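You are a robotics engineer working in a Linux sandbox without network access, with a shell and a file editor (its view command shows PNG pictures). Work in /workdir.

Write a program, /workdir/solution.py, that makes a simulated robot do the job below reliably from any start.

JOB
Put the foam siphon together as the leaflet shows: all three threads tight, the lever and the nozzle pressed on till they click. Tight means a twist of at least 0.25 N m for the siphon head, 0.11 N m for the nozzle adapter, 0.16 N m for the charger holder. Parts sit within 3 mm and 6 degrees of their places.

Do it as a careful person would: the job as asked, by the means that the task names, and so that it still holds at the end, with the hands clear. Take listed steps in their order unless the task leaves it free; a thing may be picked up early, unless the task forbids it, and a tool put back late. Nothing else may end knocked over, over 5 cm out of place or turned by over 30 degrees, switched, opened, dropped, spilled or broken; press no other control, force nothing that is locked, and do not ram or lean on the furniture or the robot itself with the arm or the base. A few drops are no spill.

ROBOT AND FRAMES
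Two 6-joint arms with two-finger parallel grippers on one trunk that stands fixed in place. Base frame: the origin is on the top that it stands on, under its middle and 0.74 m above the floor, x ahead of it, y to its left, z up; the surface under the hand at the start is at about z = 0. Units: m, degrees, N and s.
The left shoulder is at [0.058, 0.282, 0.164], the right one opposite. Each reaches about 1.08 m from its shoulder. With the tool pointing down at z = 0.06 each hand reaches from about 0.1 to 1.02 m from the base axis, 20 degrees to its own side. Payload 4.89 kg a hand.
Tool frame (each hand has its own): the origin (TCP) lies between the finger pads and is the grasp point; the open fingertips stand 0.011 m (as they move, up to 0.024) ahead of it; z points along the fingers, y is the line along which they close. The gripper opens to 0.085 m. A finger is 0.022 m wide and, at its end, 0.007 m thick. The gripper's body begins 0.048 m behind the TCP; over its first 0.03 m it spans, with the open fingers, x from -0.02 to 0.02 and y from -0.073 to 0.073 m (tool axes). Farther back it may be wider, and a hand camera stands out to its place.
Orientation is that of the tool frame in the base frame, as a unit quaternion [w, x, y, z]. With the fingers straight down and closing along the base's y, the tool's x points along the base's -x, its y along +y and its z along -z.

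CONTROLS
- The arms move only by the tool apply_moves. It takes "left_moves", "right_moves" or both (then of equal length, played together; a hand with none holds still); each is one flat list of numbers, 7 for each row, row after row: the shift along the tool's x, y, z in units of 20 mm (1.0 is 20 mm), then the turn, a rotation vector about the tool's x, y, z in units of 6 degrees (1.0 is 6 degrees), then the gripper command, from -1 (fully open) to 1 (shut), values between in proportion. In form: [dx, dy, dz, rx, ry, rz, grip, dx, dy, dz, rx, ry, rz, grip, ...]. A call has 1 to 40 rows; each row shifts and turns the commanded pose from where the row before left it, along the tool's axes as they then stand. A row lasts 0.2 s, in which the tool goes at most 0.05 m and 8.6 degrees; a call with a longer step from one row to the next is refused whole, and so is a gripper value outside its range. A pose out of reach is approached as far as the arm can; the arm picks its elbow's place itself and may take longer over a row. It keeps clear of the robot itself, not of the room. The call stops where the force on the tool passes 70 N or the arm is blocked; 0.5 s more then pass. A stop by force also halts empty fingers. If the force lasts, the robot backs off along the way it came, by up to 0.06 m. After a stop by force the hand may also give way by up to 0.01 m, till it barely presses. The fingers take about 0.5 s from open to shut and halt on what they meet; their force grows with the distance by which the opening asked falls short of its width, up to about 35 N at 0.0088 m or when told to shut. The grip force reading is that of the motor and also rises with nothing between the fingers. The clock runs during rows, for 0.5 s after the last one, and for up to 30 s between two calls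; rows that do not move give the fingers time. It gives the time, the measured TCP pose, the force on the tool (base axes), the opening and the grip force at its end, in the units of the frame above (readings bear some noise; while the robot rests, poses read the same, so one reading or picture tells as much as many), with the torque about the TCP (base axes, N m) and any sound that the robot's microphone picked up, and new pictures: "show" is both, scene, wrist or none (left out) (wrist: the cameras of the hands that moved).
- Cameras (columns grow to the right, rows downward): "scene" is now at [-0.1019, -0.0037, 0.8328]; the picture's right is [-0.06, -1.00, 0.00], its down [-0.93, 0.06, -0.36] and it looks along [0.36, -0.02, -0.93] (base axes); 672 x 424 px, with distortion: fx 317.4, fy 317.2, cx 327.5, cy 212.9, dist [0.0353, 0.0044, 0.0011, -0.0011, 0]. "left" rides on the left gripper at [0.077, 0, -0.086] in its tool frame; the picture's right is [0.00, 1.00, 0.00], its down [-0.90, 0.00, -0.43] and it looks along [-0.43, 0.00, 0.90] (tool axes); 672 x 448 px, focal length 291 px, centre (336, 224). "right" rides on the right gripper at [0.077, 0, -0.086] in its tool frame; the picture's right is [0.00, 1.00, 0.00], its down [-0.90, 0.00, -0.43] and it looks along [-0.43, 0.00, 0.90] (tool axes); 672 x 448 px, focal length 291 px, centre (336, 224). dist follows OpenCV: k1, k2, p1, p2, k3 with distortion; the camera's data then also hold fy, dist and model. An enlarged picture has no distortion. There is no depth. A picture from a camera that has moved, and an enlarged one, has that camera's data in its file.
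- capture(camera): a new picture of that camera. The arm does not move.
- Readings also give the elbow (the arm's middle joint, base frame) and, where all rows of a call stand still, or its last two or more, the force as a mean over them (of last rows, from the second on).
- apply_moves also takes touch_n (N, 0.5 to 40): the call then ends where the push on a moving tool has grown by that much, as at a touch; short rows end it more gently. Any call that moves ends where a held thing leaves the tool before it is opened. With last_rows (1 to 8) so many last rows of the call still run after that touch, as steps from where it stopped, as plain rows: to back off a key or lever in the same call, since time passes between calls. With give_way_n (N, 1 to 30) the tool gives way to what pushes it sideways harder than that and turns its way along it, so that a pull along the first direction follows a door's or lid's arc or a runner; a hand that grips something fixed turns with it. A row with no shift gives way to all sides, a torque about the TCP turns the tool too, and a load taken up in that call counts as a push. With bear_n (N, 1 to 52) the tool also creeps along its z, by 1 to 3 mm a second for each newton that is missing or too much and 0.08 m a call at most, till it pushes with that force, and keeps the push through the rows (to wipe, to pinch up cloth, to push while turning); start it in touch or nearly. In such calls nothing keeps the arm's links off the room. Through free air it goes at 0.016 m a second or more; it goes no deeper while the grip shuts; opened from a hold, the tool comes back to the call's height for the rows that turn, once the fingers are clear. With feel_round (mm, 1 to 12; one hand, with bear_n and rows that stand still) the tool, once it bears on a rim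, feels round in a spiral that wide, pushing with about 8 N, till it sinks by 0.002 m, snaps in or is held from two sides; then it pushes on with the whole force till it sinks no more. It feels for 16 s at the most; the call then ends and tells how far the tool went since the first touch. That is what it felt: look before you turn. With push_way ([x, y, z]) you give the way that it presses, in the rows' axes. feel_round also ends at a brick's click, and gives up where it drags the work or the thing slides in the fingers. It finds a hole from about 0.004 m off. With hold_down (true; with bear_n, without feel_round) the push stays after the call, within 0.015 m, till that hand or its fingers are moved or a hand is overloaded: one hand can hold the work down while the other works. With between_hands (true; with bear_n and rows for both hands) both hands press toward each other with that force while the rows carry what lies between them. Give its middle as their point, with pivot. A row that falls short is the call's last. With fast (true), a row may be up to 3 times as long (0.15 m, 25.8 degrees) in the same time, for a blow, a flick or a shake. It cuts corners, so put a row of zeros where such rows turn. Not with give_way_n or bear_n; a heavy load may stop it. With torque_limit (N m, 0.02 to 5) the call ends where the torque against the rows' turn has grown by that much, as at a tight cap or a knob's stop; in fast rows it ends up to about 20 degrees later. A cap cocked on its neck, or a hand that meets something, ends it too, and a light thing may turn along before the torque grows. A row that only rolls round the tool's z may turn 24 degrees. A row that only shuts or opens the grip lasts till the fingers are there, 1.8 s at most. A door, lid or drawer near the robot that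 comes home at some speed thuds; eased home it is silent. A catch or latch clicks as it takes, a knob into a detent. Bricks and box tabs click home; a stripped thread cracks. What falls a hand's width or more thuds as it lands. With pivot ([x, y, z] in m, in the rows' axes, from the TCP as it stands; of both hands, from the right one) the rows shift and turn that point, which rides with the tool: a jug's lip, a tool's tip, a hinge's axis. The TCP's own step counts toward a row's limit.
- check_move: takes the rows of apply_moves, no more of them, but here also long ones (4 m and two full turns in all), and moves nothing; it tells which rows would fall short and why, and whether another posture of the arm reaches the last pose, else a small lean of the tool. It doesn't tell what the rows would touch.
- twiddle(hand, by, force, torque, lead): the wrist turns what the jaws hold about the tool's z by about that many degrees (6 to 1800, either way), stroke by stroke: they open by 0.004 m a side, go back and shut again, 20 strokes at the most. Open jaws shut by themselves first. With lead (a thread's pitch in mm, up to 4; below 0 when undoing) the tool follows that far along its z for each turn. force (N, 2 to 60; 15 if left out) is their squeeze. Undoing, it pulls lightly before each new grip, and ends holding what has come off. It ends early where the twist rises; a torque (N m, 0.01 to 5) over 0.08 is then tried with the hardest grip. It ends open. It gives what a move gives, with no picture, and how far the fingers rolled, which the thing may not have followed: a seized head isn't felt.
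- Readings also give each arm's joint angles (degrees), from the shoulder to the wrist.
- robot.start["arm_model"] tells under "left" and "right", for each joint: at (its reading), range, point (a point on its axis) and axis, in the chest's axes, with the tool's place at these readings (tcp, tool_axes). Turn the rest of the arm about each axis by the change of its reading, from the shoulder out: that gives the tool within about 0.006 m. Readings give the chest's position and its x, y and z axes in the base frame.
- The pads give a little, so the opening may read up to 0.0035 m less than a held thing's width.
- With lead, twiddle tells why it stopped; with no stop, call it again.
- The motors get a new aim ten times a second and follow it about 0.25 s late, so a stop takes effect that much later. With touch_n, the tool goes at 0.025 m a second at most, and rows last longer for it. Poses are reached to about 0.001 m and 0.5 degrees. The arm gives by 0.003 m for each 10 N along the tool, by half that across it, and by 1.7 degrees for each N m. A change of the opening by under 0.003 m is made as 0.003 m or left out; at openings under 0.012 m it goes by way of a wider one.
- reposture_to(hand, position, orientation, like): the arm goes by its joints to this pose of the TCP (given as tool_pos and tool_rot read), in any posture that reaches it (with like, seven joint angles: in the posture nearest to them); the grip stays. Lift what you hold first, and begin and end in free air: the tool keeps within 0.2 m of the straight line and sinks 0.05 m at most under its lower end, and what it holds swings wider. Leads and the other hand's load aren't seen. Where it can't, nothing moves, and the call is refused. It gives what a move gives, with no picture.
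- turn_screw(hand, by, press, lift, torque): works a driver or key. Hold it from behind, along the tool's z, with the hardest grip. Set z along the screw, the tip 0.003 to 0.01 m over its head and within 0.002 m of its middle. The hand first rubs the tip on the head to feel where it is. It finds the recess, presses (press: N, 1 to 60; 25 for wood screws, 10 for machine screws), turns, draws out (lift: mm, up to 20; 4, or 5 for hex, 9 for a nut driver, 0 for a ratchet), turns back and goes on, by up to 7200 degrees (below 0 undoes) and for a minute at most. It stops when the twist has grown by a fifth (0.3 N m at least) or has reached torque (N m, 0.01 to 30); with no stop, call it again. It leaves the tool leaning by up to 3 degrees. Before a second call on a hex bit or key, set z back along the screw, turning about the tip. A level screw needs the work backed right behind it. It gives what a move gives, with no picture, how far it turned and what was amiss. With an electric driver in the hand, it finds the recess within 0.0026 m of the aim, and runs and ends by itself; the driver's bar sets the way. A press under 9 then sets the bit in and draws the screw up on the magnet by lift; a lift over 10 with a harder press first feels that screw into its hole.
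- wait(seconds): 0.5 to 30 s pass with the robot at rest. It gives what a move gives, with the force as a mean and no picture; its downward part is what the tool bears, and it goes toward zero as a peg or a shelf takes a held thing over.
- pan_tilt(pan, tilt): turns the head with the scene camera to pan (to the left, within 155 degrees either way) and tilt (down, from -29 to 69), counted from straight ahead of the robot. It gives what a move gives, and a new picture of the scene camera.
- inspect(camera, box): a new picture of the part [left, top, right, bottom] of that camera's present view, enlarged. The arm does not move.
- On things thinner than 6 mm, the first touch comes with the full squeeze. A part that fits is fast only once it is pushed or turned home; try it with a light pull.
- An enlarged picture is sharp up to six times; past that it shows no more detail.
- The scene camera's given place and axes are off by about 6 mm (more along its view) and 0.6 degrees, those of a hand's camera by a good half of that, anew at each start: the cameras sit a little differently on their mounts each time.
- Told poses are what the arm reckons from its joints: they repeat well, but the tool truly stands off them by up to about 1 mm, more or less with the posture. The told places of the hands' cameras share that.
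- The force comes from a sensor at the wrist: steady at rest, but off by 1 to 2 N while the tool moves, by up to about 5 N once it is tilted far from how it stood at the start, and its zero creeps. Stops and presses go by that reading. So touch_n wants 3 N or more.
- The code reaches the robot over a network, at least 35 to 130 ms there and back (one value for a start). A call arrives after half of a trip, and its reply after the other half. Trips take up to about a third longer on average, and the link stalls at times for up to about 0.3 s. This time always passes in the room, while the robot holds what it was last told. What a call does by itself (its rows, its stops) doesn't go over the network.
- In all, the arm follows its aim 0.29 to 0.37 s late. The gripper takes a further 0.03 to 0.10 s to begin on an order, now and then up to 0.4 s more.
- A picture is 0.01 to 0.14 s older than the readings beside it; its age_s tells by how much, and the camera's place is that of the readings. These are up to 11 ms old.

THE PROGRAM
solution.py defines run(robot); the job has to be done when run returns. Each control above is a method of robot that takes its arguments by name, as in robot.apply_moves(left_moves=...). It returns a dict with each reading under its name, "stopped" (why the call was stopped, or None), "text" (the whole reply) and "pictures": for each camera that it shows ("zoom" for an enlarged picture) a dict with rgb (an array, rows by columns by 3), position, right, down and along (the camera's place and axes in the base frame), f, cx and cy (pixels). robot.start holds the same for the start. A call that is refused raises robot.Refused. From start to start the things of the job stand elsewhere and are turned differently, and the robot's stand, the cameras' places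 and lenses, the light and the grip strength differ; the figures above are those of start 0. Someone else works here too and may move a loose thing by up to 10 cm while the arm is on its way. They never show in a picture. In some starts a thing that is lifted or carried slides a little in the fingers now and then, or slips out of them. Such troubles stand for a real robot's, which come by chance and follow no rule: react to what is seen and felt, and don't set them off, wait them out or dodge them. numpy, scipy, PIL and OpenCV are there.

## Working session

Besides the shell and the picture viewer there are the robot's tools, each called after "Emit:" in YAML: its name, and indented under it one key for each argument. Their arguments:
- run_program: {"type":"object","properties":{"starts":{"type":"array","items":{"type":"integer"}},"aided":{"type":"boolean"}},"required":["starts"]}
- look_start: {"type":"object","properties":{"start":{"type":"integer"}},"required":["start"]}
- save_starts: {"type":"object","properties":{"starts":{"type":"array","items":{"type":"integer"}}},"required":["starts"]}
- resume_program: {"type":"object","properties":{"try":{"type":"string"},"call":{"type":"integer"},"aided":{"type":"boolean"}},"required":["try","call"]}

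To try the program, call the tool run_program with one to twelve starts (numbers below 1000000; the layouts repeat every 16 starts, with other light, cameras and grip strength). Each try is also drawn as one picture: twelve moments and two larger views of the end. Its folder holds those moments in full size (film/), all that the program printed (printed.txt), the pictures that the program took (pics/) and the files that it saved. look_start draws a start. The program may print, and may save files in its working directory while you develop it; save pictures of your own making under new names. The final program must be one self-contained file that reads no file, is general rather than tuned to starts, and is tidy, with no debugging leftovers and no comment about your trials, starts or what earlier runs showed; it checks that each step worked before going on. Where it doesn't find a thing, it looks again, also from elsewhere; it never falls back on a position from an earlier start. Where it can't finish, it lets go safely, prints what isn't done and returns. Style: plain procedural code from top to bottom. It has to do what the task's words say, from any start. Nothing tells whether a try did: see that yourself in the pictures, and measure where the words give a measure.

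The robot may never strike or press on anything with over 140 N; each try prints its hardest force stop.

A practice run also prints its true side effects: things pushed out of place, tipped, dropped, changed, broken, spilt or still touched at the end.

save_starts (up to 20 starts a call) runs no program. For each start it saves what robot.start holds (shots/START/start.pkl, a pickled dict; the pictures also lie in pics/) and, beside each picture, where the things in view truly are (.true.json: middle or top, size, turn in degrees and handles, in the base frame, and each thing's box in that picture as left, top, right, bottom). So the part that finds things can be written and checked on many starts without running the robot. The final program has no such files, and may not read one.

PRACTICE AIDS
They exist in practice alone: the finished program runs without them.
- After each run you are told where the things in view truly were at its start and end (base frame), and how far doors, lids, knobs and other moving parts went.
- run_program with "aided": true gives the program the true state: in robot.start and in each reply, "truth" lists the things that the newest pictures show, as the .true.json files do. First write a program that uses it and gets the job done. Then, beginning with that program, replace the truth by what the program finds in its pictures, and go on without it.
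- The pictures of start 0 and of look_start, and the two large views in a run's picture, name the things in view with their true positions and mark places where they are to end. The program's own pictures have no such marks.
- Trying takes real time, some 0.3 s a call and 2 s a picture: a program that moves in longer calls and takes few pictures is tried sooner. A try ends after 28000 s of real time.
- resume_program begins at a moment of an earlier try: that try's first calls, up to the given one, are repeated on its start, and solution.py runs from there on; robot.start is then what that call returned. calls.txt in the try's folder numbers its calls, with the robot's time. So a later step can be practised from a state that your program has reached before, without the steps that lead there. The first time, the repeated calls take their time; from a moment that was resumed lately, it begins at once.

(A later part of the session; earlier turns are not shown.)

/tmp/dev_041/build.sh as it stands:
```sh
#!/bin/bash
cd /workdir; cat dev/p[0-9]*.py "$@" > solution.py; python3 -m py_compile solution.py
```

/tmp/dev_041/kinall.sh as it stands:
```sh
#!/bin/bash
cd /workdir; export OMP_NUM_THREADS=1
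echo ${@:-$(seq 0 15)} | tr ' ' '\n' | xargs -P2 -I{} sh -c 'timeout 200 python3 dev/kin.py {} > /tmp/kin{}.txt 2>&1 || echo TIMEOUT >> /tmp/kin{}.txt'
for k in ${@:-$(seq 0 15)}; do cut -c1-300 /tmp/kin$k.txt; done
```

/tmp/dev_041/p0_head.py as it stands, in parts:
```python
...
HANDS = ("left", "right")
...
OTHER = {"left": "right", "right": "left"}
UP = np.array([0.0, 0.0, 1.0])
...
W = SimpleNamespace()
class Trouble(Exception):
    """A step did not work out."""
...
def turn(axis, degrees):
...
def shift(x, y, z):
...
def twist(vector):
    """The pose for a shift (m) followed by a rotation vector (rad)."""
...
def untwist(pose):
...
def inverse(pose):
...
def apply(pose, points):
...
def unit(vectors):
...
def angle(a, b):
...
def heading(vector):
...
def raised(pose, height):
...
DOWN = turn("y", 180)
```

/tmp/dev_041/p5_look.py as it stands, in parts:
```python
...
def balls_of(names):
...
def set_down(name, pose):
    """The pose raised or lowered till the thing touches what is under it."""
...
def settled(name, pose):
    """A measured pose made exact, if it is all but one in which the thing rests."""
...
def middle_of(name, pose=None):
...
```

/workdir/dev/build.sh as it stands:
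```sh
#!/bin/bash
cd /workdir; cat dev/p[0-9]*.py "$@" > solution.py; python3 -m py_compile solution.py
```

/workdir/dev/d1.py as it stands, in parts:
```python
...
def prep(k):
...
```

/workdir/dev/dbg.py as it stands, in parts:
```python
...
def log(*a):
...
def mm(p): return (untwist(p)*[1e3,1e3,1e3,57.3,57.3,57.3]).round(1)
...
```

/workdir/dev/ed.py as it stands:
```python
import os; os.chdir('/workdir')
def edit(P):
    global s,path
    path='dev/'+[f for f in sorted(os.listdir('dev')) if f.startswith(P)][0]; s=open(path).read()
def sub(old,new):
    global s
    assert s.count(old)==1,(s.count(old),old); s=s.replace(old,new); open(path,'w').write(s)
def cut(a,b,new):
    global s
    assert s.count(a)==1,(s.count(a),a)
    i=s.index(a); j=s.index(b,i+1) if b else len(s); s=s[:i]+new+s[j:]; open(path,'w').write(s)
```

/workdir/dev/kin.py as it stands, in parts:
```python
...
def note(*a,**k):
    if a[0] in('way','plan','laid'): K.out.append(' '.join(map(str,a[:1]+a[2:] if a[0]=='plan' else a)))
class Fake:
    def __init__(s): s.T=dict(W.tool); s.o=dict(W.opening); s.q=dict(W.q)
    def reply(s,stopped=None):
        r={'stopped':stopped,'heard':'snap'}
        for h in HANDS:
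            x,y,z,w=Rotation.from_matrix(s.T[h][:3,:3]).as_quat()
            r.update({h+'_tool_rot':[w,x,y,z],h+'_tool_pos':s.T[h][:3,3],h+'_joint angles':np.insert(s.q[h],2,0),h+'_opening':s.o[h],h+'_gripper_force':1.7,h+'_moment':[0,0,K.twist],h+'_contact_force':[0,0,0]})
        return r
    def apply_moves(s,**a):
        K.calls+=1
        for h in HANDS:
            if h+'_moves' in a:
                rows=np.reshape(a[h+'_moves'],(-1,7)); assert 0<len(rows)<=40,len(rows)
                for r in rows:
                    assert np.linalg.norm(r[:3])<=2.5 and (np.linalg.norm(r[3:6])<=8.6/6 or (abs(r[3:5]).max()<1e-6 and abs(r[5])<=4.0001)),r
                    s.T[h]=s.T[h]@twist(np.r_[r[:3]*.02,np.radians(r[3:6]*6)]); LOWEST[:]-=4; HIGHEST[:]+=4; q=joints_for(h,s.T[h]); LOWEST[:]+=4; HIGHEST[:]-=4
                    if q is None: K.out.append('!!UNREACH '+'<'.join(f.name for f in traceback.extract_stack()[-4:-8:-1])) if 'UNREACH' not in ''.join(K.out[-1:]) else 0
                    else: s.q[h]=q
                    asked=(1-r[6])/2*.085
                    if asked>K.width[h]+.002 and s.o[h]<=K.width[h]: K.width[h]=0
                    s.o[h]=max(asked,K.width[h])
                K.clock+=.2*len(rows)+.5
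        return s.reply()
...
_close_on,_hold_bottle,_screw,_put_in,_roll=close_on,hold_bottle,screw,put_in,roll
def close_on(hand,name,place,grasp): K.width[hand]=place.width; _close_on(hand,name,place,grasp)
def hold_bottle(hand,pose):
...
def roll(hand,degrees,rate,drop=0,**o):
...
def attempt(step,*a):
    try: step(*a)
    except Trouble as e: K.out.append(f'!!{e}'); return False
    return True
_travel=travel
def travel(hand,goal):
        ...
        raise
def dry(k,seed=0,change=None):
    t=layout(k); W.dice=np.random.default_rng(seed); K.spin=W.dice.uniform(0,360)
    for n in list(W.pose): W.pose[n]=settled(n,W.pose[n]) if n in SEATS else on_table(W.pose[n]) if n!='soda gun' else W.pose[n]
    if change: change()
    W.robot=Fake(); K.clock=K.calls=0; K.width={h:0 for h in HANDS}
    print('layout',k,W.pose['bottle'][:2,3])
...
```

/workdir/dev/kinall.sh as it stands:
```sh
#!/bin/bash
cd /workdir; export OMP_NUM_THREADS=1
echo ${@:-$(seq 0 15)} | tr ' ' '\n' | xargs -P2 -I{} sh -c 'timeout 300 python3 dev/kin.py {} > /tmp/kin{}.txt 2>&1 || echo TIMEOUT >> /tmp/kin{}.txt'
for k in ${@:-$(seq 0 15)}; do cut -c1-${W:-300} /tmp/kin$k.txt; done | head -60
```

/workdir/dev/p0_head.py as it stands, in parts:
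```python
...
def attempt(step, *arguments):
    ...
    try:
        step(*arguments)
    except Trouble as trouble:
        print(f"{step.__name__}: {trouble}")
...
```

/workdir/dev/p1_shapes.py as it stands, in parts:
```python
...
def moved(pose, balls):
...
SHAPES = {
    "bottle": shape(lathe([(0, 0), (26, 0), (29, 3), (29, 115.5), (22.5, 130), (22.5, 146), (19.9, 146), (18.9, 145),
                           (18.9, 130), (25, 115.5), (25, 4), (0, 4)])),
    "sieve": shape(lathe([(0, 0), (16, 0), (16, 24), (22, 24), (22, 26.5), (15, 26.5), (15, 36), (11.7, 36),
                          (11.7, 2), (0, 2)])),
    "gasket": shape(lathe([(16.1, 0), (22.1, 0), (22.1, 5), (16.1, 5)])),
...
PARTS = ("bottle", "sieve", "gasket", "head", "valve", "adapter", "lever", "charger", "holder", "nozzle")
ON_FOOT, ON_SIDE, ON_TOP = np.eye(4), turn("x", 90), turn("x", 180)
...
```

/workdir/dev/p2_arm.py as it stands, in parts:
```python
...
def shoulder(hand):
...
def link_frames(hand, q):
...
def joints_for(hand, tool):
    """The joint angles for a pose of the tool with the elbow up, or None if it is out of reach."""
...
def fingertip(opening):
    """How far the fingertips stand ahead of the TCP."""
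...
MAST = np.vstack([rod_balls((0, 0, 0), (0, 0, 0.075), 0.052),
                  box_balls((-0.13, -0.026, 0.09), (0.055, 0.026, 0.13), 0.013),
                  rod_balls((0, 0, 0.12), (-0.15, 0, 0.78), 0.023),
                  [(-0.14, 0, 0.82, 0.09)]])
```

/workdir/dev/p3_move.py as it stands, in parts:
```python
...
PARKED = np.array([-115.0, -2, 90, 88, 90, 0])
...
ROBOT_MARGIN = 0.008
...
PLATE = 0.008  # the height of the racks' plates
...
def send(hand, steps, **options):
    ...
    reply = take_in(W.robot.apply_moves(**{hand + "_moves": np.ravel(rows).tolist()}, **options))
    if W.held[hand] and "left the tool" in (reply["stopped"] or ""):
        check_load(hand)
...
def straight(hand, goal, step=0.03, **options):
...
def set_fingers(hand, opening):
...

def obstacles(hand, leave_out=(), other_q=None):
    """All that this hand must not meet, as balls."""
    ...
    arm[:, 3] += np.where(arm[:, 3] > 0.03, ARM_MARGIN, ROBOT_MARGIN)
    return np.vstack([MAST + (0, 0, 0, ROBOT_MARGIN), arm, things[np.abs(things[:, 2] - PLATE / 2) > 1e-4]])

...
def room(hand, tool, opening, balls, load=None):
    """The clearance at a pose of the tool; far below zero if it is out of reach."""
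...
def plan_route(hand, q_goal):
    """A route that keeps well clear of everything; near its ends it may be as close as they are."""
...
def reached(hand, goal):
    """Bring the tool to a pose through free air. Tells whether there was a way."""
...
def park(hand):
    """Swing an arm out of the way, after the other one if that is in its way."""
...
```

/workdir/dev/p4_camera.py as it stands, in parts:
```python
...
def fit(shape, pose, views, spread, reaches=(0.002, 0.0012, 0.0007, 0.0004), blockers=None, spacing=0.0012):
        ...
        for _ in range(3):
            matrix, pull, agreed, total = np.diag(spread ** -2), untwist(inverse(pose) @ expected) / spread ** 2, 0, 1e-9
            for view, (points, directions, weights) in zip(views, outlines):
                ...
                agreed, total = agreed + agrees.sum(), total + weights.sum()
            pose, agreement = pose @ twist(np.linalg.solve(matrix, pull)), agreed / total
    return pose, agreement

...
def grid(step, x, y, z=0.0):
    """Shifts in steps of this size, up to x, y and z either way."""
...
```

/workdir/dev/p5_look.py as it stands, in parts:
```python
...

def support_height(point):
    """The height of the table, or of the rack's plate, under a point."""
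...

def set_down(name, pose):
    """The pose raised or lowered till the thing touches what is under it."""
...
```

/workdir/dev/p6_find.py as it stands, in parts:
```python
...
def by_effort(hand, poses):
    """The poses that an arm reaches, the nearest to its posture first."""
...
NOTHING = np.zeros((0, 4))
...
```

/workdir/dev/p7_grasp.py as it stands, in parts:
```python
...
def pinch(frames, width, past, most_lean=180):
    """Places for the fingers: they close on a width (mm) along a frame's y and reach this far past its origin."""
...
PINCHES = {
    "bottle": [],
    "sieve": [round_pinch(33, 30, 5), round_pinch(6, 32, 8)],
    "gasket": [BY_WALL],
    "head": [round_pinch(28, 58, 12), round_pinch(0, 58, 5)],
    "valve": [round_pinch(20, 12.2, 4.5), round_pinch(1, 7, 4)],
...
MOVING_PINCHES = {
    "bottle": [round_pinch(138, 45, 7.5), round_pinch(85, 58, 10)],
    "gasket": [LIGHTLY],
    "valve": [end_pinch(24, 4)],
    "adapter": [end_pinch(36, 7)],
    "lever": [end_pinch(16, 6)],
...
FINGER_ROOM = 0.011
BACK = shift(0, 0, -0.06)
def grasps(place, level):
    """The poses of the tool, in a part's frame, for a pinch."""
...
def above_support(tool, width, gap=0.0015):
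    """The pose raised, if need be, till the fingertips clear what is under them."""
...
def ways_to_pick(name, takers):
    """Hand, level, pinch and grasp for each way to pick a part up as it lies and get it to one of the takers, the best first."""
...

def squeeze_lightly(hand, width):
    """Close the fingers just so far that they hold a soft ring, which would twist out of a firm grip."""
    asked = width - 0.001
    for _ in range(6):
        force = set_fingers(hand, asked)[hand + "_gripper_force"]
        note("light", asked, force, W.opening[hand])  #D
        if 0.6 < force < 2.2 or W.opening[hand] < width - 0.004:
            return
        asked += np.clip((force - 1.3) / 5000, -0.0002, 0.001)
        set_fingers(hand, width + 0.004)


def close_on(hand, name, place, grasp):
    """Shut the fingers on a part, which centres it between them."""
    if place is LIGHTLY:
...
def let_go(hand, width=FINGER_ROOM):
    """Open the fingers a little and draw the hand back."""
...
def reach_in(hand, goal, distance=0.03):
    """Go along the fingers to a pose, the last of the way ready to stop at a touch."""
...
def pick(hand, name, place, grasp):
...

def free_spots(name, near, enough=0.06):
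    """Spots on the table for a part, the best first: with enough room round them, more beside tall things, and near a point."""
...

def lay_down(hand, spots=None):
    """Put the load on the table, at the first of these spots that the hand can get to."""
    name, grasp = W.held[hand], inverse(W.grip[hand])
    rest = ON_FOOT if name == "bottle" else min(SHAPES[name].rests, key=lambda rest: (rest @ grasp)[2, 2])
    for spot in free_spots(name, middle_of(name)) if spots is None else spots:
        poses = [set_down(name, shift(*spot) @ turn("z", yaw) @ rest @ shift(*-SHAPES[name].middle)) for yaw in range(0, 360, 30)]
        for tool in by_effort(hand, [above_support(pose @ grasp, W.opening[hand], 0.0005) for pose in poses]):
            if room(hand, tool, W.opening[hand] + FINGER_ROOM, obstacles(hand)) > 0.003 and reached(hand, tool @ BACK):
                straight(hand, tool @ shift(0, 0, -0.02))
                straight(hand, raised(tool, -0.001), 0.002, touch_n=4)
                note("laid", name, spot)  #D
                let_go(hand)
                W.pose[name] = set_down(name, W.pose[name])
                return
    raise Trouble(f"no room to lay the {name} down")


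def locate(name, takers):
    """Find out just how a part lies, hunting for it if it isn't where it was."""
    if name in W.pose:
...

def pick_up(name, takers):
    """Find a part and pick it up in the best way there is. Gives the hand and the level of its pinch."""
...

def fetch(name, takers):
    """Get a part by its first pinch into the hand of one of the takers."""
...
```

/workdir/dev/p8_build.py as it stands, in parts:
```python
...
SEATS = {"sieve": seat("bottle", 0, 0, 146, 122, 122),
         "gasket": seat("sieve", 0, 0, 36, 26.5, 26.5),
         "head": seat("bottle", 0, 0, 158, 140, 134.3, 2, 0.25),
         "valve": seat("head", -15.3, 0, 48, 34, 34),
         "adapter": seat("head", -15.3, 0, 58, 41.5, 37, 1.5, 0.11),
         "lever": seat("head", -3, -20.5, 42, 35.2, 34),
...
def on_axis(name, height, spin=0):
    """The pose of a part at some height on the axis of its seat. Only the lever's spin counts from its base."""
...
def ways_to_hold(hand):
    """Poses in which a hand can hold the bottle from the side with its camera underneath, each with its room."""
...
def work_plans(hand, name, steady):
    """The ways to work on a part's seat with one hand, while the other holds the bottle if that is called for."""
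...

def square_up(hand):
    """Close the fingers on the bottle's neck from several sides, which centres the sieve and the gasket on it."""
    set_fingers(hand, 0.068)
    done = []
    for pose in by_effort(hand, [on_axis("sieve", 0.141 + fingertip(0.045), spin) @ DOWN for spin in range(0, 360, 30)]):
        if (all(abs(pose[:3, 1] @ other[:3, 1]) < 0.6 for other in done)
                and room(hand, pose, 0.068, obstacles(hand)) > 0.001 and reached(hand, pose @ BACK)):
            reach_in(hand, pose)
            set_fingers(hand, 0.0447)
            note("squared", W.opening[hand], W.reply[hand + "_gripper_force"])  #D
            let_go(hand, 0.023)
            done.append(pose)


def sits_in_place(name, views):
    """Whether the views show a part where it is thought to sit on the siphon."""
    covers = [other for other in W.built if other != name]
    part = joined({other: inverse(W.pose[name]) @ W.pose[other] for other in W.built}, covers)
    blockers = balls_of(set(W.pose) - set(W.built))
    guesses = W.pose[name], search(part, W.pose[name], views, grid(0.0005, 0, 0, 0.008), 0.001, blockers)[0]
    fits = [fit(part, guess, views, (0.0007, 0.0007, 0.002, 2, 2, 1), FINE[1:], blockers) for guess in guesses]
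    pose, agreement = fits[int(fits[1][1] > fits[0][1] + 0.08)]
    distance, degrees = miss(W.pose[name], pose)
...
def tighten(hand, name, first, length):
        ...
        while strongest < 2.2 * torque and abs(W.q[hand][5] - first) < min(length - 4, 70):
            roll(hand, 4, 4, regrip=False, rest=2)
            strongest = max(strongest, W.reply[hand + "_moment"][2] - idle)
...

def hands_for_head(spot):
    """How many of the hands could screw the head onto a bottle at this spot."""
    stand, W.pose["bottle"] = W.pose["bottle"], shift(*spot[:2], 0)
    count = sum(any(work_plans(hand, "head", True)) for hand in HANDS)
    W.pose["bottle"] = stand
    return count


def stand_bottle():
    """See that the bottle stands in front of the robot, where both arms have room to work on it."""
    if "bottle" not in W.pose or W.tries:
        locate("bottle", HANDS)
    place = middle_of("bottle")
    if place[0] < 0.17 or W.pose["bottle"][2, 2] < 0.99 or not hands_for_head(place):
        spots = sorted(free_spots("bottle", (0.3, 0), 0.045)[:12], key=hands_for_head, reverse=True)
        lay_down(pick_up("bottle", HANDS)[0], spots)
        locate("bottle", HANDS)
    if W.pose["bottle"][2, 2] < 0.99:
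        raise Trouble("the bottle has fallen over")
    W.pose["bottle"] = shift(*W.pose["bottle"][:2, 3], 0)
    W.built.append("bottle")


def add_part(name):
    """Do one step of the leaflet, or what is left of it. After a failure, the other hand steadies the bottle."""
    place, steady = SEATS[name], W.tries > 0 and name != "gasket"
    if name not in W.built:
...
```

View /tmp/a.png

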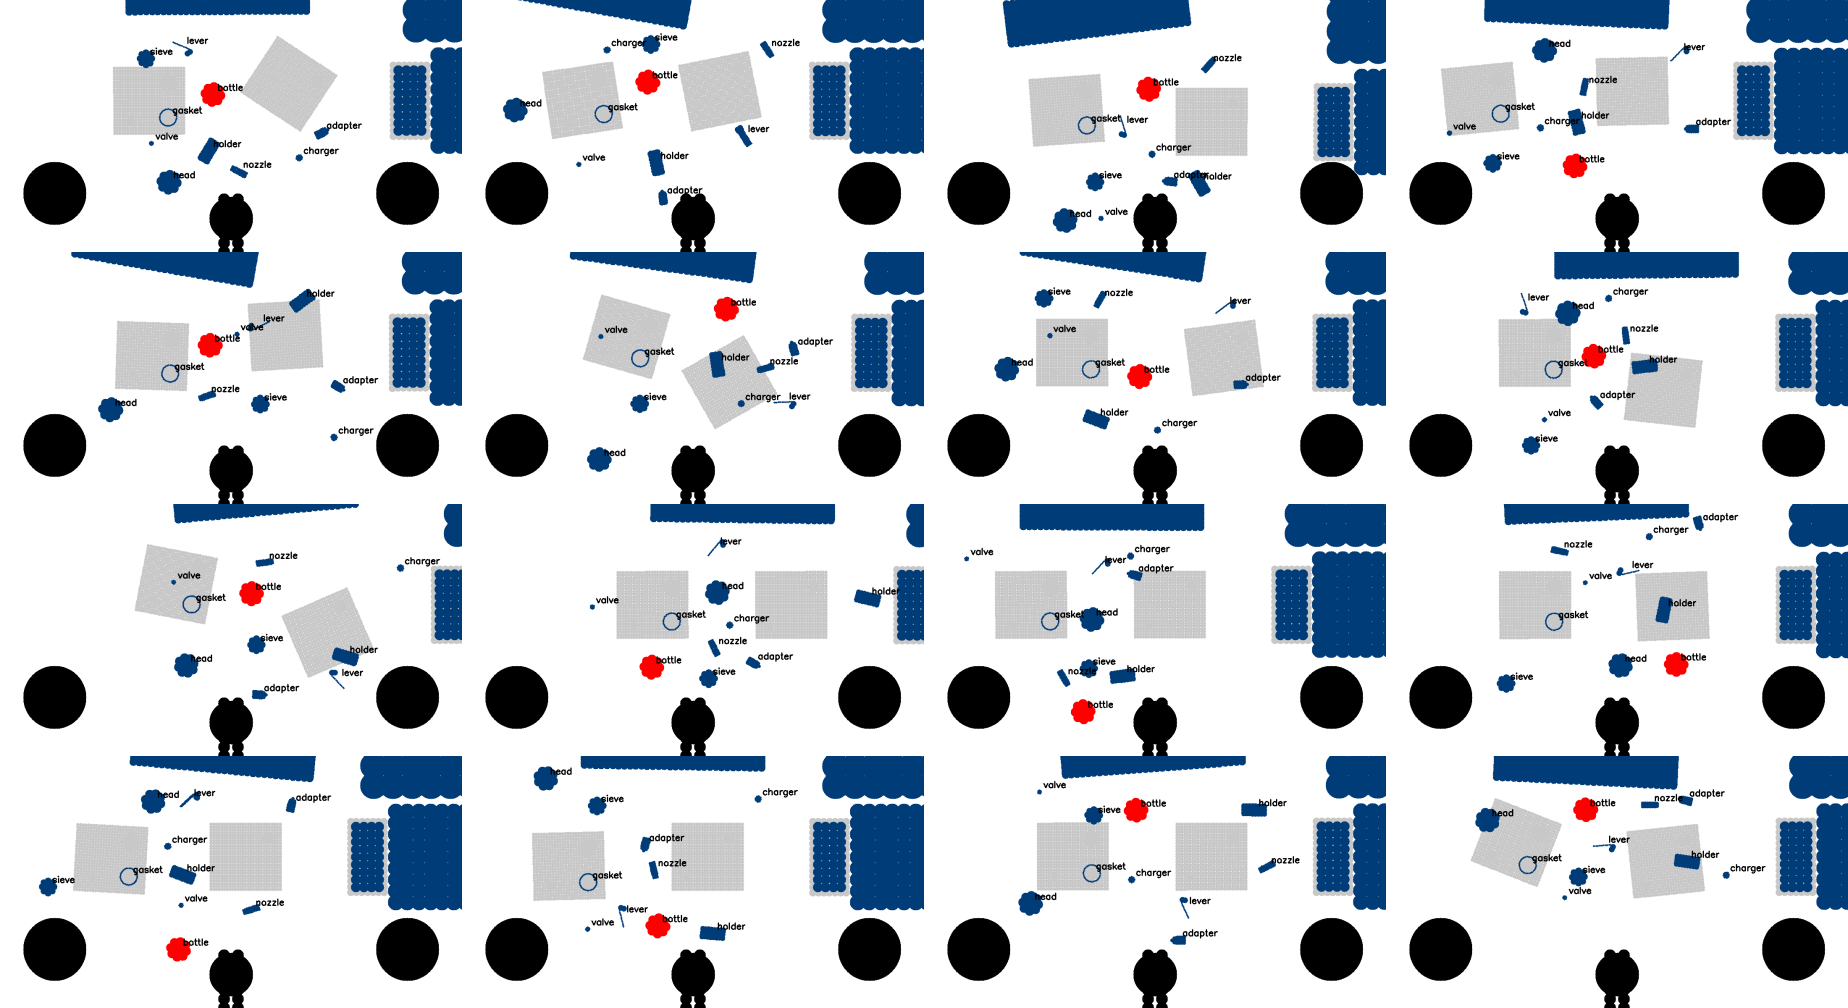

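```bash
cd /workdir; export OMP_NUM_THREADS=1; cat > /tmp/e.py <<'E'
exec(open('/workdir/dev/ed.py').read())
edit('p4')
sub("np.diag(spread ** -2), untwist(inverse(pose) @ expected) / spread ** 2, 0, 1e-9","np.diag(spread ** -2), untwist(inverse(pose) @ expected) / spread ** 2, 0, 0")
sub("agreed / total\n    return pose, agreement","agreed / max(total, 25)\n    return pose, agreement")
edit('p0')
sub("except Trouble as trouble:","except (Trouble, W.robot.Refused) as trouble:")
edit('p3')
sub('''    if W.held[hand] and "left the tool" in (reply["stopped"] or ""):''','''    if W.held[hand] and ("left the tool" in (reply["stopped"] or "") or "thud" in str(reply.get("heard"))):''')
edit('p5')
cut('def support_height(point):','def set_down(','''def past_plates(points):
    """How far points lie outside the racks' plates; below zero on a plate."""
    past = [(np.abs(apply(inverse(W.pose[rack]), points)[..., :2]) - SHAPES[rack].solids[0].box[1, :2]).max(-1)
            for rack in ("black rack", "white rack") if rack in W.pose]
    return np.min(past, axis=0, initial=1)


def support_height(point):
    """The height of the table, or of the rack's plate, under a point."""
    return PLATE * (past_plates(point) < 0)


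''')
edit('p7')
cut('def squeeze_lightly(','def close_on(','''def squeeze_lightly(hand, width):
    """Close the fingers just so far that they hold a soft ring, which would twist out of a firm grip."""
    asked = width - 0.001
    for tries in range(8):
        if tries:
            set_fingers(hand, width + 0.004)
        force = set_fingers(hand, asked)[hand + "_gripper_force"]
        note("light", asked, force, W.opening[hand])  #D
        if 0.6 < force < 2.2 or W.opening[hand] < width - 0.004:
            return
        asked += np.clip((force - 1.3) / 5000, -0.0002, 0.001)


''')
cut('def free_spots(','def lay_down(','''def free_spots(name, near, enough=0.06, keep_clear=NOTHING):
    """Spots for a part, the best first: with enough room round them, more beside tall things, and near a point."""
    things = np.vstack([MAST, balls_of(set(W.pose) - {name}), keep_clear] + [(*shoulder(arm), 0.18) for arm in HANDS])
    things = things[~is_plate(things)]
    spots = grid(0.02, 0.14, 0.32) + (0.3, 0, 0)
    free = (cdist(spots[:, :2], things[:, :2]) - things[:, 3] - 0.08 * (things[:, 2] > 0.07)).min(1)
    free = np.minimum(free, np.abs(past_plates(spots)) + 0.005 if name == "gasket" else past_plates(spots))
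    return spots[np.argsort(0.1 * np.linalg.norm(spots[:, :2] - near[:2], axis=1) - np.minimum(free, enough))[:20]]


''')
sub('''    for spot in free_spots(name, middle_of(name)) if spots is None else spots:''','''    for spot in free_spots(name, middle_of(name), 0.04 if name == "gasket" else 0.06) if spots is None else spots:''')
cut('def pick_up(','def fetch(','''def make_room(name, takers):
    """Move a loose neighbour that keeps the fingers from a part."""
    place = middle_of(name)
    neighbours = set(PARTS) & set(W.pose) - {name, *W.built}
    for other in sorted(neighbours, key=lambda other: np.linalg.norm(middle_of(other) - place))[:4]:
        pose = W.pose.pop(other)
        helps = any(ways_to_pick(name, takers))
        W.pose[other] = pose
        if helps and any(ways_to_pick(other, HANDS)):
            note("room", other)  #D
            return lay_down(pick_up(other, HANDS)[0], free_spots(other, place, 0.06, [(*place, 0.06)]))


def pick_up(name, takers):
    """Find a part and pick it up in the best way there is. Gives the hand and the level of its pinch."""
    locate(name, takers)
    if not any(ways_to_pick(name, takers)):
        make_room(name, takers)
    for hand, level, place, grasp in ways_to_pick(name, takers):
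        note("way", hand, level, round(angle((W.pose[name] @ grasp)[:3, 2], -UP)), round(place.width * 1000))  #D
        park(OTHER[hand])
        pick(hand, name, place, grasp)
        return hand, level
    raise Trouble(f"no way to take hold of the {name}")


''')
edit('p3')
sub('''def obstacles(''','''def is_plate(balls):
    return np.abs(balls[:, 2] - PLATE / 2) < 1e-4


def obstacles(''')
sub("things[np.abs(things[:, 2] - PLATE / 2) > 1e-4]","things[~is_plate(things)]")
edit('p8')
cut('def square_up(','def sits_in_place(','''def square_up(hand):
    """From several sides, centre the gasket by closing the fingers on the bottle's neck, and nudge it down its collar."""
    set_fingers(hand, 0.068)
    done = []
    for pose in by_effort(hand, [on_axis("sieve", 0.141 + fingertip(0.045), spin) @ DOWN for spin in range(0, 360, 30)]):
        if (all(abs(pose[:3, 1] @ other[:3, 1]) < 0.6 for other in done)
                and room(hand, pose, 0.068, obstacles(hand)) > 0.001 and reached(hand, pose @ BACK)):
            reach_in(hand, pose)
            set_fingers(hand, 0.0447)
            note("squared", W.opening[hand], W.reply[hand + "_gripper_force"])  #D
            let_go(hand, 0.023)
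            done.append(pose)
    for pose in done[:-3:-1]:
        set_fingers(hand, 0.035)
        travel(hand, pose @ BACK)
        straight(hand, raised(pose, 0.028))
        straight(hand, raised(pose, 0.012), 0.002, touch_n=5)
        note("nudged", mm(inverse(pose) @ W.tool[hand]), W.reply[hand + "_contact_force"])  #D
        straight(hand, pose @ BACK)


''')
sub("roll(hand, 4, 4, regrip=False, rest=2)","roll(hand, 2.5, 2.5, regrip=False, rest=2)")
s=open('dev/kin.py').read().replace("rate==4","rate==2.5").replace("class Fake:\n","class Fake:\n    Refused=ZeroDivisionError\n"); open('dev/kin.py','w').write(s)
s=open('dev/dbg.py').read().replace("    except Trouble as e:\n        log('TROUBLE'","    except (Trouble,W.robot.Refused) as e:\n        log('TROUBLE'"); open('dev/dbg.py','w').write(s)
E
python3 /tmp/e.py; V=1 python3 dev/kin.py 2; cat >> /tmp/d5.py <<'E'
W.robot=Fake(); K.out=[]; W.tries=1
print(attempt(add_part,'adapter'),K.out)
E
python3 /tmp/d5.py | tail -5
```

```text
layout 2 [0.3076 0.015 ]
  bottle 1s sim0: 
  sieve 3s sim53: way right 0 0 30; plan right 340 False
  gasket 7s sim103: way right -1 0 44; laid gasket [0.3  0.24 0.  ]; way right 0 0 10; plan right 340 False
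  head 7s sim109: way right 0 0 58; plan right 340 True
  valve 3s sim51: way right 0 16 12; plan right 320 False
  adapter 9s sim192: way right -1 30 36; laid adapter [ 0.38 -0.22  0.  ]; way left 1 0 21; plan right 220 True
  lever 2s sim107: way right 1 0 4; plan left 0 True
  charger 4s sim48: way right 0 0 18; plan right 0 False
  holder 4s sim146: way right 1 12 30; plan left 320 True
  nozzle 4s sim94: way right 1 0 16; plan left 200 True
right 0.036 lean 34 to -35 mast 9 {'charger': -4}
right 0.036 lean 35 to -17 mast 9 {'charger': -4}
right 0.036 lean 19 to -34 mast -2 {'charger': -4}
right 0.036 lean 21 to -6 mast 4 {'charger': -4}
True ['way right 0 0 18', 'laid charger [ 0.38 -0.22  0.  ]', 'way right -1 34 36', 'laid adapter [ 0.44 -0.26  0.  ]', 'way left 1 10 21', 'plan right 140 True']
```

```bash
cd /workdir; W=400 dev/kinall.sh; dev/build.sh dev/dbg.py
```

```text
layout 0 [0.2948 0.043 ]
  nozzle 6s sim117: way right -1 15 42; laid nozzle [ 0.18 -0.1   0.  ]; way right 1 0 16; plan left 30 True
layout 1 [0.3243 0.1074]
  adapter 6s sim52: !!no way to take hold of the adapter; !!no way to take hold of the adapter
layout 2 [0.3076 0.015 ]
  adapter 9s sim192: way right -1 30 36; laid adapter [ 0.38 -0.22  0.  ]; way left 1 0 21; plan right 220 True
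layout 3 [0.1246 0.1003]
  bottle 21s sim44: way right -1 0 45; laid bottle [0.3  0.14 0.  ]
  nozzle 13s sim152: way right -1 18 42; laid nozzle [ 0.34 -0.18  0.  ]; way left 1 0 16; plan right 270 True; [take_places:travel(other, hold @ BACK) goal 32 here 31 q[ 72.  10. 148. 210. 119.   0.]->[ -19.   -9.  141.   88.   48. -145.] other[ 57.  21.  71.  92.  90. -33.]]; !!no free way for the left arm; plan right 120 True
layout 4 [0.2978 0.0496]
  holder 8s sim176: way left -1 4 60; laid holder [ 0.38 -0.28  0.  ]; way left 1 0 30; plan right 40 True
layout 5 [ 0.3838 -0.0796]
layout 6 [0.2236 0.0365]
layout 7 [0.2717 0.0553]
  nozzle 6s sim118: way right -1 4 16; laid nozzle [ 0.34 -0.1   0.  ]; way right 1 0 16; plan left 290 True
layout 8 [ 0.3066 -0.0488]
  adapter 8s sim223: way left -1 25 21; laid adapter [0.18 0.1  0.  ]; way right 1 0 21; plan left 0 True
  nozzle 6s sim119: way left -1 26 16; laid nozzle [ 0.4  -0.22  0.  ]; way left 1 0 16; plan right 40 True
layout 9 [0.1317 0.098 ]
  bottle 21s sim47: way right -1 0 45; laid bottle [ 0.24 -0.04  0.  ]
layout 10 [0.0256 0.1708]
  bottle 34s sim44: way left -1 0 45; laid bottle [0.32 0.1  0.  ]
  lever 6s sim74: way left -1 61 16; !!no room to lay the lever down; !!no room to lay the lever down; !!no way to take hold of the lever; laid lever [ 0.36 -0.18  0.  ]
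  nozzle 6s sim146: way right -1 3 42; laid nozzle [ 0.28 -0.18  0.  ]; way left 1 0 16; plan right 250 True
layout 11 [ 0.1381 -0.1412]
  bottle 24s sim44: way left -1 0 45; laid bottle [0.3 0.  0. ]
  adapter 8s sim203: way right -1 14 21; laid adapter [ 0.38 -0.28  0.  ]; way left 1 0 21; plan right 200 True
  lever 5s sim60: !!no way to take hold of the lever; !!no way to take hold of the lever
layout 12 [0.0593 0.1247]
  bottle 29s sim42: way left -1 0 45; laid bottle [0.34 0.1  0.  ]
  lever 2s sim48: !!no way to take hold of the lever; !!no way to take hold of the lever
layout 13 [0.1153 0.0833]
  bottle 23s sim45: way right -1 0 45; laid bottle [0.38 0.1  0.  ]
  adapter 8s sim191: way right 1 19 21; !!no way to hand the adapter over; laid adapter [0.22 0.16 0.  ]; way right 1 0 21; plan left 140 True
layout 14 [0.3908 0.0449]
layout 15 [0.3918 0.0745]
  lever 5s sim116: way right -1 0 16; laid lever [0.22 0.04 0.  ]; way right 1 0 4; plan left 0 True
  nozzle 9s sim121: way right -1 2 42; laid nozzle [ 0.38 -0.26  0.  ]; way right 1 0 16; plan left 210 True
```

```bash
cd /workdir; export OMP_NUM_THREADS=1; cat > /tmp/d6.py <<'E'
exec(open('/workdir/dev/d1.py').read())
for k,name in((1,'adapter'),(10,'lever'),(11,'lever'),(12,'lever')):
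    prep(k); W.pose={n:p for n,p in W.pose.items() if n not in PARTS[:PARTS.index(name)]}
    pose=W.pose[name]; print('L',k,name,middle_of(name),pose[2,:3],'plate',past_plates(middle_of(name)),past_plates(moved(pose,SHAPES[name].balls)[:,:3]).min())
    print([(h,l,round(angle((pose@g)[:3,2],-UP)),p.width) for h,l,p,g in ways_to_pick(name,HANDS)][:6])
    c=0
    own=moved(pose, SHAPES[name].balls) - (0, 0, 0, 0.003)
    for place in PINCHES[name]+MOVING_PINCHES[name]:
      for g in grasps(place,-1):
        t0=pose@g; lean=angle(t0[:3,2],-UP)
        if lean>62 or abs(t0[2,1])>.2: continue
        tool=above_support(t0,place.width); o=place.width+FINGER_ROOM; lift=tool[2,3]-t0[2,3]
        for h in HANDS:
          r=lambda b:round(1000*min(room(h,tool@w,o,b) for w in(np.eye(4),BACK)))
          far=np.array([[9,9,9,.01]])
          if r(far)>-3 and r(MAST+(0,0,0,ROBOT_MARGIN))>-3 and c<14: c+=1; print(' ',h,place.width,'lean',round(lean),'to',round(heading(-tool[:3,2])),'lift',round(lift*1e3,1),'depth',round(1e3*(place.past+lift*tool[2,2]),1),'floor',r(far),'mast',r(MAST+(0,0,0,ROBOT_MARGIN)),'own',r(own),{n:r(balls_of([n])) for n in W.pose if n!=name and 'k rack' not in n and 'e rack' not in n and r(balls_of([n]))<min(2,r(far))})
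E
python3 /tmp/d6.py
```

```text
L 1 adapter [0.0504 0.0717 0.0072] [0.1882 0.9595 0.2095] plate 0.1406457368701322 0.12673086313762066
[]
  left 0.0208 lean 34 to 18 lift 8.1 depth -0.7 floor 8 mast 2 own 7 {}
  right 0.0208 lean 34 to 18 lift 8.1 depth -0.7 floor 8 mast 2 own 7 {}
  left 0.0208 lean 33 to 6 lift 5.3 depth 1.6 floor 8 mast 3 own 8 {}
  right 0.0208 lean 33 to 6 lift 5.3 depth 1.6 floor 8 mast 3 own 8 {}
  left 0.0208 lean 34 to -7 lift 8.8 depth -1.3 floor 8 mast -2 own 6 {}
  right 0.0208 lean 34 to -7 lift 8.8 depth -1.3 floor 8 mast -2 own 6 {}
  left 0.0208 lean 48 to 13 lift 9.2 depth -0.1 floor 8 mast 4 own 7 {}
  right 0.0208 lean 48 to 13 lift 9.2 depth -0.1 floor 8 mast 4 own 7 {}
  left 0.0208 lean 48 to 6 lift 6.5 depth 1.7 floor 8 mast 4 own 8 {}
  right 0.0208 lean 48 to 6 lift 6.5 depth 1.7 floor 8 mast 4 own 8 {}
  left 0.0208 lean 49 to 0 lift 9.9 depth -0.6 floor 8 mast 4 own 6 {}
  right 0.0208 lean 49 to 0 lift 9.9 depth -0.6 floor 8 mast 4 own 6 {}
  left 0.0208 lean 48 to 13 lift 9.2 depth -0.1 floor -2 mast -2 own -2 {}
  right 0.0208 lean 48 to 13 lift 9.2 depth -0.1 floor -2 mast -2 own -2 {}
L 10 lever [0.3708 0.1292 0.008 ] [1. 0. 0.] plate 0.07934780836512052 0.06210665040866652
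[('right', 1, 0, 0.004200000000000001), ('right', 1, 0, 0.004200000000000001), ('left', 1, 0, 0.004200000000000001), ('left', 1, 0, 0.004200000000000001), ('right', 1, 15, 0.004200000000000001), ('left', 1, 15, 0.004200000000000001)]
  right 0.004200000000000001 lean 45 to 137 lift 5.9 depth 2.3 floor 4 mast 4 own 4 {}
  right 0.004200000000000001 lean 46 to 151 lift 7.5 depth 1.3 floor 3 mast 3 own 3 {}
  right 0.004200000000000001 lean 46 to 123 lift 7.5 depth 1.3 floor 3 mast 3 own 3 {}
  right 0.004200000000000001 lean 45 to -43 lift 5.9 depth 2.3 floor 4 mast 4 own 4 {'leaflet': -48, 'charger': -1}
  left 0.004200000000000001 lean 46 to -29 lift 7.5 depth 1.3 floor 3 mast 3 own 3 {'leaflet': -67}
  right 0.004200000000000001 lean 46 to -29 lift 7.5 depth 1.3 floor 3 mast 3 own 3 {'leaflet': -68}
  right 0.004200000000000001 lean 46 to -57 lift 7.5 depth 1.3 floor 3 mast 3 own 3 {'leaflet': -12, 'charger': -10}
  right 0.004200000000000001 lean 30 to 137 lift 4.6 depth 2.5 floor 7 mast 7 own 7 {}
  right 0.004200000000000001 lean 31 to 157 lift 6.6 depth 0.9 floor 7 mast 7 own 7 {}
  right 0.004200000000000001 lean 31 to 118 lift 6.6 depth 0.9 floor 7 mast 7 own 7 {}
  left 0.004200000000000001 lean 30 to -43 lift 4.6 depth 2.5 floor 7 mast 7 own 7 {'leaflet': -1}
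  right 0.004200000000000001 lean 30 to -43 lift 4.6 depth 2.5 floor 7 mast 7 own 7 {'leaflet': -1}
  left 0.004200000000000001 lean 31 to -23 lift 6.6 depth 0.9 floor 7 mast 7 own 7 {'leaflet': -20}
  right 0.004200000000000001 lean 31 to -23 lift 6.6 depth 0.9 floor 7 mast 7 own 7 {'leaflet': -21}
L 11 lever [ 0.3583 -0.0259  0.008 ] [1. 0. 0.] plate 0.01787426969014605 0.005541091830698522
[('right', -1, 0, 0.016), ('left', -1, 0, 0.016), ('left', -1, 0, 0.016), ('right', -1, 0, 0.016), ('right', -1, 10, 0.016), ('right', -1, 10, 0.016)]
  left 0.004200000000000001 lean 45 to -77 lift 13.9 depth -3.3 floor 12 mast 12 own 8 {'charger': 0}
  right 0.004200000000000001 lean 45 to -77 lift 13.9 depth -3.3 floor 12 mast 12 own 8 {'charger': 0}
  left 0.004200000000000001 lean 46 to -63 lift 12.1 depth -2.0 floor 7 mast 7 own 7 {'charger': -4}
  right 0.004200000000000001 lean 46 to -63 lift 12.1 depth -2.0 floor 7 mast 7 own 7 {'soda gun': -18, 'charger': -4}
  left 0.004200000000000001 lean 46 to -91 lift 15.5 depth -4.3 floor 11 mast 11 own 7 {}
  right 0.004200000000000001 lean 46 to -91 lift 15.5 depth -4.3 floor 11 mast 11 own 7 {}
  left 0.004200000000000001 lean 45 to 103 lift 6.1 depth 2.2 floor 4 mast 4 own 4 {}
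  right 0.004200000000000001 lean 45 to 103 lift 6.1 depth 2.2 floor 4 mast 4 own 4 {}
  left 0.004200000000000001 lean 46 to 117 lift 15.5 depth -4.3 floor 11 mast 11 own 7 {}
  right 0.004200000000000001 lean 46 to 117 lift 15.5 depth -4.3 floor 11 mast 11 own 7 {}
  left 0.004200000000000001 lean 46 to 89 lift 7.5 depth 1.3 floor 3 mast 3 own 3 {}
  right 0.004200000000000001 lean 46 to 89 lift 7.5 depth 1.3 floor 3 mast 3 own 3 {}
  left 0.004200000000000001 lean 30 to -77 lift 12.6 depth -4.4 floor 15 mast 15 own 8 {}
  right 0.004200000000000001 lean 30 to -77 lift 12.6 depth -4.4 floor 15 mast 15 own 8 {}
L 12 lever [0.4153 0.0984 0.0016] [ 0.9684 -0.2383  0.073 ] plate 0.05532325510332921 0.05368931048308663
[]
  right 0.004200000000000001 lean 38 to 147 lift 10.9 depth -2.1 floor 7 mast 7 own 6 {}
  right 0.004200000000000001 lean 36 to 130 lift 9.2 depth -1.0 floor 7 mast 7 own 6 {}
  left 0.004200000000000001 lean 24 to 159 lift 9.3 depth -2.0 floor 7 mast 7 own 6 {}
  right 0.004200000000000001 lean 24 to 159 lift 9.3 depth -2.0 floor 7 mast 7 own 6 {}
  left 0.004200000000000001 lean 21 to 134 lift 7.2 depth -0.2 floor 7 mast 7 own 6 {}
  right 0.004200000000000001 lean 21 to 134 lift 7.2 depth -0.2 floor 7 mast 7 own 6 {}
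  right 0.004200000000000001 lean 40 to -62 lift 11.1 depth -2.0 floor 7 mast 7 own 6 {'leaflet': -10, 'soda gun': -1}
  right 0.004200000000000001 lean 38 to -47 lift 9.4 depth -0.9 floor 7 mast 7 own 6 {'leaflet': -38}
  left 0.004200000000000001 lean 13 to -167 lift 6.9 depth -0.2 floor 7 mast 7 own 7 {}
  right 0.004200000000000001 lean 13 to -167 lift 6.9 depth -0.2 floor 7 mast 7 own 7 {}
  left 0.004200000000000001 lean 6 to 145 lift 4.7 depth 1.8 floor 7 mast 7 own 7 {}
  right 0.004200000000000001 lean 6 to 145 lift 4.7 depth 1.8 floor 7 mast 7 own 7 {}
  right 0.004200000000000001 lean 26 to -73 lift 9.6 depth -2.1 floor 7 mast 7 own 6 {}
  left 0.004200000000000001 lean 23 to -50 lift 7.6 depth -0.4 floor 7 mast 7 own 6 {'leaflet': -6}
```

```bash
cd /workdir; export OMP_NUM_THREADS=1; cat > /tmp/e.py <<'E'
exec(open('/workdir/dev/ed.py').read())
edit('p7')
cut('def lay_down(','def locate(','''def lay_down(hand, spots=None):
    """Put the load down at the first of these spots that the hand can get to."""
    name, grasp = W.held[hand], inverse(W.grip[hand])
    rest = ON_FOOT if name == "bottle" else min(SHAPES[name].rests, key=lambda rest: (rest @ grasp)[2, 2])
    spots = free_spots(name, middle_of(name), 0.04 if name == "gasket" else 0.06) if spots is None else spots
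    for drop, spot in itertools.product((0, 0.005), spots):
        poses = [set_down(name, shift(*spot) @ turn("z", yaw) @ rest @ shift(*-SHAPES[name].middle)) for yaw in range(0, 360, 30)]
        for tool in by_effort(hand, [raised(above_support(pose @ grasp, W.opening[hand], 0.0005), drop) for pose in poses]):
            if room(hand, tool, W.opening[hand] + FINGER_ROOM, obstacles(hand)) > 0.002 and reached(hand, tool @ BACK):
                straight(hand, tool @ shift(0, 0, -0.02))
                straight(hand, raised(tool, -0.001), 0.002, touch_n=4)
                note("laid", name, spot)  #D
                let_go(hand)
                W.pose[name] = set_down(name, W.pose[name])
                return
    raise Trouble(f"no room to lay the {name} down")


''')
sub('''def free_spots(name, near, enough=0.06, keep_clear=NOTHING):''','''def free_spots(name, near, enough=0.06, keep_clear=NOTHING):''')
edit('p8')
cut('def hands_for_head(','def add_part(','''def hands_for_head(spot):
    """How many of the hands could screw the head onto a bottle at this spot."""
    stand, W.pose["bottle"] = W.pose["bottle"], shift(*spot[:2], 0)
    count = sum(any(work_plans(hand, "head", True)) for hand in HANDS)
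    W.pose["bottle"] = stand
    return count


def stand_bottle():
    """See that the bottle stands in front of the robot, where both arms have room to work on it."""
    if "bottle" not in W.pose or W.tries:
        locate("bottle", HANDS)
    place = middle_of("bottle")
    if place[0] < 0.17 or W.pose["bottle"][2, 2] < 0.99 or not hands_for_head(place):
        parts = balls_of(PARTS[1:]) + (0, 0, 0, 0.04)
        spots = sorted(free_spots("bottle", (0.3, 0), 0.04, parts)[:12], key=hands_for_head, reverse=True)
        note("spots", [(*np.round(s[:2], 2), hands_for_head(s), round(cdist([s[:2]], parts[:, :2]).min(), 3)) for s in spots[:4]])  #D
        lay_down(pick_up("bottle", HANDS)[0], spots)
        locate("bottle", HANDS)
    if W.pose["bottle"][2, 2] < 0.99:
        raise Trouble("the bottle has fallen over")
    W.pose["bottle"] = shift(*W.pose["bottle"][:2, 3], 0)
    W.built.append("bottle")


''')
s=open('dev/kin.py').read()
s=s.replace("W.pose[n]=settled(n,W.pose[n]) if n in SEATS","W.pose[n]=snapped(n,W.pose[n]) if n in SEATS").replace("def dry(",'''def snapped(n,p):
    m=middle_of(n,p); r=min(SHAPES[n].rests[:3 if n=='lever' else 1],key=lambda r:angle(p[:3,:3]@r[2,:3],UP))
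    if len(SHAPES[n].solids)==1 and abs(r[2,2])<.1: return set_down(n,shift(*m)@turn('z',heading(p[:3,2])+90)@ON_SIDE@shift(*-SHAPES[n].middle))
    up=p[:3,:3]@r[2,:3]; return set_down(n,shift(*m)@twist(np.r_[0,0,0,unit(np.cross(up,UP))*np.radians(angle(up,UP))])@shift(*-m)@p)
def dry(''').replace("in('way','plan','laid')","in('way','plan','laid','spots','room')")
open('dev/kin.py','w').write(s)
s=open('dev/d1.py').read().replace("settled(","snapped("); open('dev/d1.py','w').write(s); open('/tmp/d1.py','w').write(s)
E
python3 /tmp/e.py;  W=400 dev/kinall.sh 1 3 9 10 11 12 13
```

```text
layout 1 [0.3243 0.1074]
  adapter 8s sim173: way right -1 30 21; laid adapter [0.18 0.04 0.  ]; way right 1 0 21; plan left 140 True
layout 3 [0.1246 0.1003]
  bottle 26s sim47: spots [(np.float64(0.18), np.float64(-0.04), 2, np.float64(0.123)), (np.float64(0.18), np.float64(-0.02), 2, np.float64(0.104)), (np.float64(0.18), np.float64(0.0), 2, np.float64(0.085)), (np.float64(0.18), np.float64(-0.06), 2, np.float64(0.108))]; way right -1 0 45; laid bottle [ 0.18 -0.04  0.  ]
  valve 9s sim103: way left -1 45 12; laid valve [0.3  0.18 0.  ]; way right 0 0 12; plan right 0 False
layout 9 [0.1317 0.098 ]
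  bottle 21s sim46: spots [(np.float64(0.16), np.float64(0.12), 2, np.float64(0.086)), (np.float64(0.4), np.float64(0.16), 2, np.float64(0.145)), (np.float64(0.4), np.float64(0.18), 2, np.float64(0.135)), (np.float64(0.4), np.float64(0.2), 2, np.float64(0.127))]; way right -1 0 45; laid bottle [0.16 0.12 0.  ]
layout 10 [0.0256 0.1708]
  bottle 38s sim43: spots [(np.float64(0.3), np.float64(-0.16), 2, np.float64(0.201)), (np.float64(0.32), np.float64(-0.16), 2, np.float64(0.197)), (np.float64(0.34), np.float64(-0.16), 2, np.float64(0.194)), (np.float64(0.16), np.float64(-0.1), 2, np.float64(0.159))]; way left -1 0 45; laid bottle [ 0.3  -0.16  0.  ]
layout 11 [ 0.1381 -0.1412]
  bottle 27s sim44: spots [(np.float64(0.26), np.float64(0.0), 2, np.float64(0.093)), (np.float64(0.26), np.float64(0.02), 2, np.float64(0.088)), (np.float64(0.24), np.float64(0.04), 2, np.float64(0.09)), (np.float64(0.24), np.float64(0.02), 2, np.float64(0.091))]; way left -1 0 45; laid bottle [0.26 0.   0.  ]
  adapter 8s sim200: way right -1 15 21; laid adapter [ 0.38 -0.28  0.  ]; way left 1 0 21; plan right 220 True
  lever 4s sim149: way right -1 0 16; laid lever [ 0.36 -0.28  0.  ]; way left 1 0 4; plan right 0 True
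layout 12 [0.0593 0.1247]
  bottle 39s sim42: spots [(np.float64(0.3), np.float64(-0.16), 2, np.float64(0.09)), (np.float64(0.34), np.float64(0.08), 2, np.float64(0.072)), (np.float64(0.32), np.float64(-0.2), 2, np.float64(0.086)), (np.float64(0.28), np.float64(-0.16), 1, np.float64(0.109))]; way left -1 0 45; laid bottle [ 0.3  -0.16  0.  ]
  lever 11s sim110: way right 1 0 4; plan left 0 True; [take_places:travel(other, hold @ BACK) goal 7 here 17 q[-115.   -2.   90.   88.   90.    0.]->[ 69.   4. 143. 143. 148.  95.] other[  56.   17.   83.  100.   90. -124.]]; !!no free way for the right arm; plan left 0 True; [take_places:travel(other, hold @ BACK) goal 7 here 17 q[-115.   -2.   90.   88.   90.    0.]->[ 69.   4. 143. 143. 148.  
layout 13 [0.1153 0.0833]
  bottle 36s sim63: spots [(np.float64(0.3), np.float64(-0.16), 2, np.float64(0.112)), (np.float64(0.32), np.float64(-0.16), 2, np.float64(0.092)), (np.float64(0.4), np.float64(0.02), 2, np.float64(0.116)), (np.float64(0.32), np.float64(-0.18), 2, np.float64(0.095))]; way right -1 0 45; laid bottle [ 0.3  -0.16  0.  ]
  nozzle 12s sim116: way right 1 0 16; plan left 300 True; [take_places:travel(other, hold @ BACK) goal 7 here 17 q[-115.   -2.   90.   88.   90.   -0.]->[ 69.   4. 143. 143. 148.  95.] other[56. 20. 72. 92. 90. -4.]]; !!no free way for the right arm; plan left 320 True
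```

```bash
cd /workdir; export OMP_NUM_THREADS=1; grep -n "keep_clear\|0.04, parts" dev/p*.py; cat > /tmp/d7.py <<'E'
exec(open('/workdir/dev/d1.py').read())
prep(12); W.pose['bottle']=shift(.3,-.16,0); W.built=['bottle']
for n in PARTS[1:6]: W.pose[n]=on_axis(n,SEATS[n].home); W.built.append(n)
H=ways_to_hold('right'); print(len(H))
for p,g in H[:40:3]:
    W.q['right']=PARKED.copy(); W.tool['right']=link_frames('right',PARKED)[-1]
    q=joints_for('right',p@BACK); t=time.time(); r=plan_route('right',q)
    print(round(g*1e3),round(heading(-p[:3,2])),round(angle(p[:3,2],-UP)),p[2,3].round(3),q.round(),None if r is None else len(r),round(time.time()-t,1))
print('left',[(round(g*1e3),round(heading(-p[:3,2]))) for p,g in ways_to_hold('left')][:20])
E
python3 /tmp/d7.py; cut -c1-900 /tmp/kin12.txt | tail -3
```

```text
dev/p7_grasp.py:270:def free_spots(name, near, enough=0.06, keep_clear=NOTHING):
dev/p7_grasp.py:272:    things = np.vstack([MAST, balls_of(set(W.pose) - {name}), keep_clear] + [(*shoulder(arm), 0.18) for arm in HANDS])
dev/p8_build.py:385:        spots = sorted(free_spots("bottle", (0.3, 0), 0.04, parts)[:12], key=hands_for_head, reverse=True)
23
13 72 70 0.098 [ 46.  36.  87.  55. 114. 171.] 59 0.1
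12 96 70 0.098 [ 56.  31.  96.  62. 127. 164.] 61 0.1
11 108 58 0.09 [ 58.  19. 109.  82. 130. 148.] 62 0.1
10 144 58 0.09 [ 68.   7. 133. 119. 145. 115.] 59 0.1
7 156 58 0.09 [ 69.   4. 143. 143. 148.  95.] 59 0.1
6 60 62 0.065 [ 40.  34.  90.  64. 107. 171.] 58 0.1
6 72 62 0.065 [ 45.  33.  93.  66. 113. 167.] 60 0.1
5 108 72 0.083 [ 61.  30. 102.  68. 134. 162.] 63 0.1
left [(13, 60), (11, -156), (11, 72), (10, 60), (10, -168), (10, 96), (10, 84), (10, 48), (6, 60), (6, -168), (5, 60)]
layout 12 [0.0593 0.1247]
  bottle 39s sim42: spots [(np.float64(0.3), np.float64(-0.16), 2, np.float64(0.09)), (np.float64(0.34), np.float64(0.08), 2, np.float64(0.072)), (np.float64(0.32), np.float64(-0.2), 2, np.float64(0.086)), (np.float64(0.28), np.float64(-0.16), 1, np.float64(0.109))]; way left -1 0 45; laid bottle [ 0.3  -0.16  0.  ]
  lever 11s sim110: way right 1 0 4; plan left 0 True; [take_places:travel(other, hold @ BACK) goal 7 here 17 q[-115.   -2.   90.   88.   90.    0.]->[ 69.   4. 143. 143. 148.  95.] other[  56.   17.   83.  100.   90. -124.]]; !!no free way for the right arm; plan left 0 True; [take_places:travel(other, hold @ BACK) goal 7 here 17 q[-115.   -2.   90.   88.   90.    0.]->[ 69.   4. 143. 143. 148.  95.] other[  56.   17.   83.  100.   90. -124.]]; !!no free way for the right arm; plan left 0 True
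```

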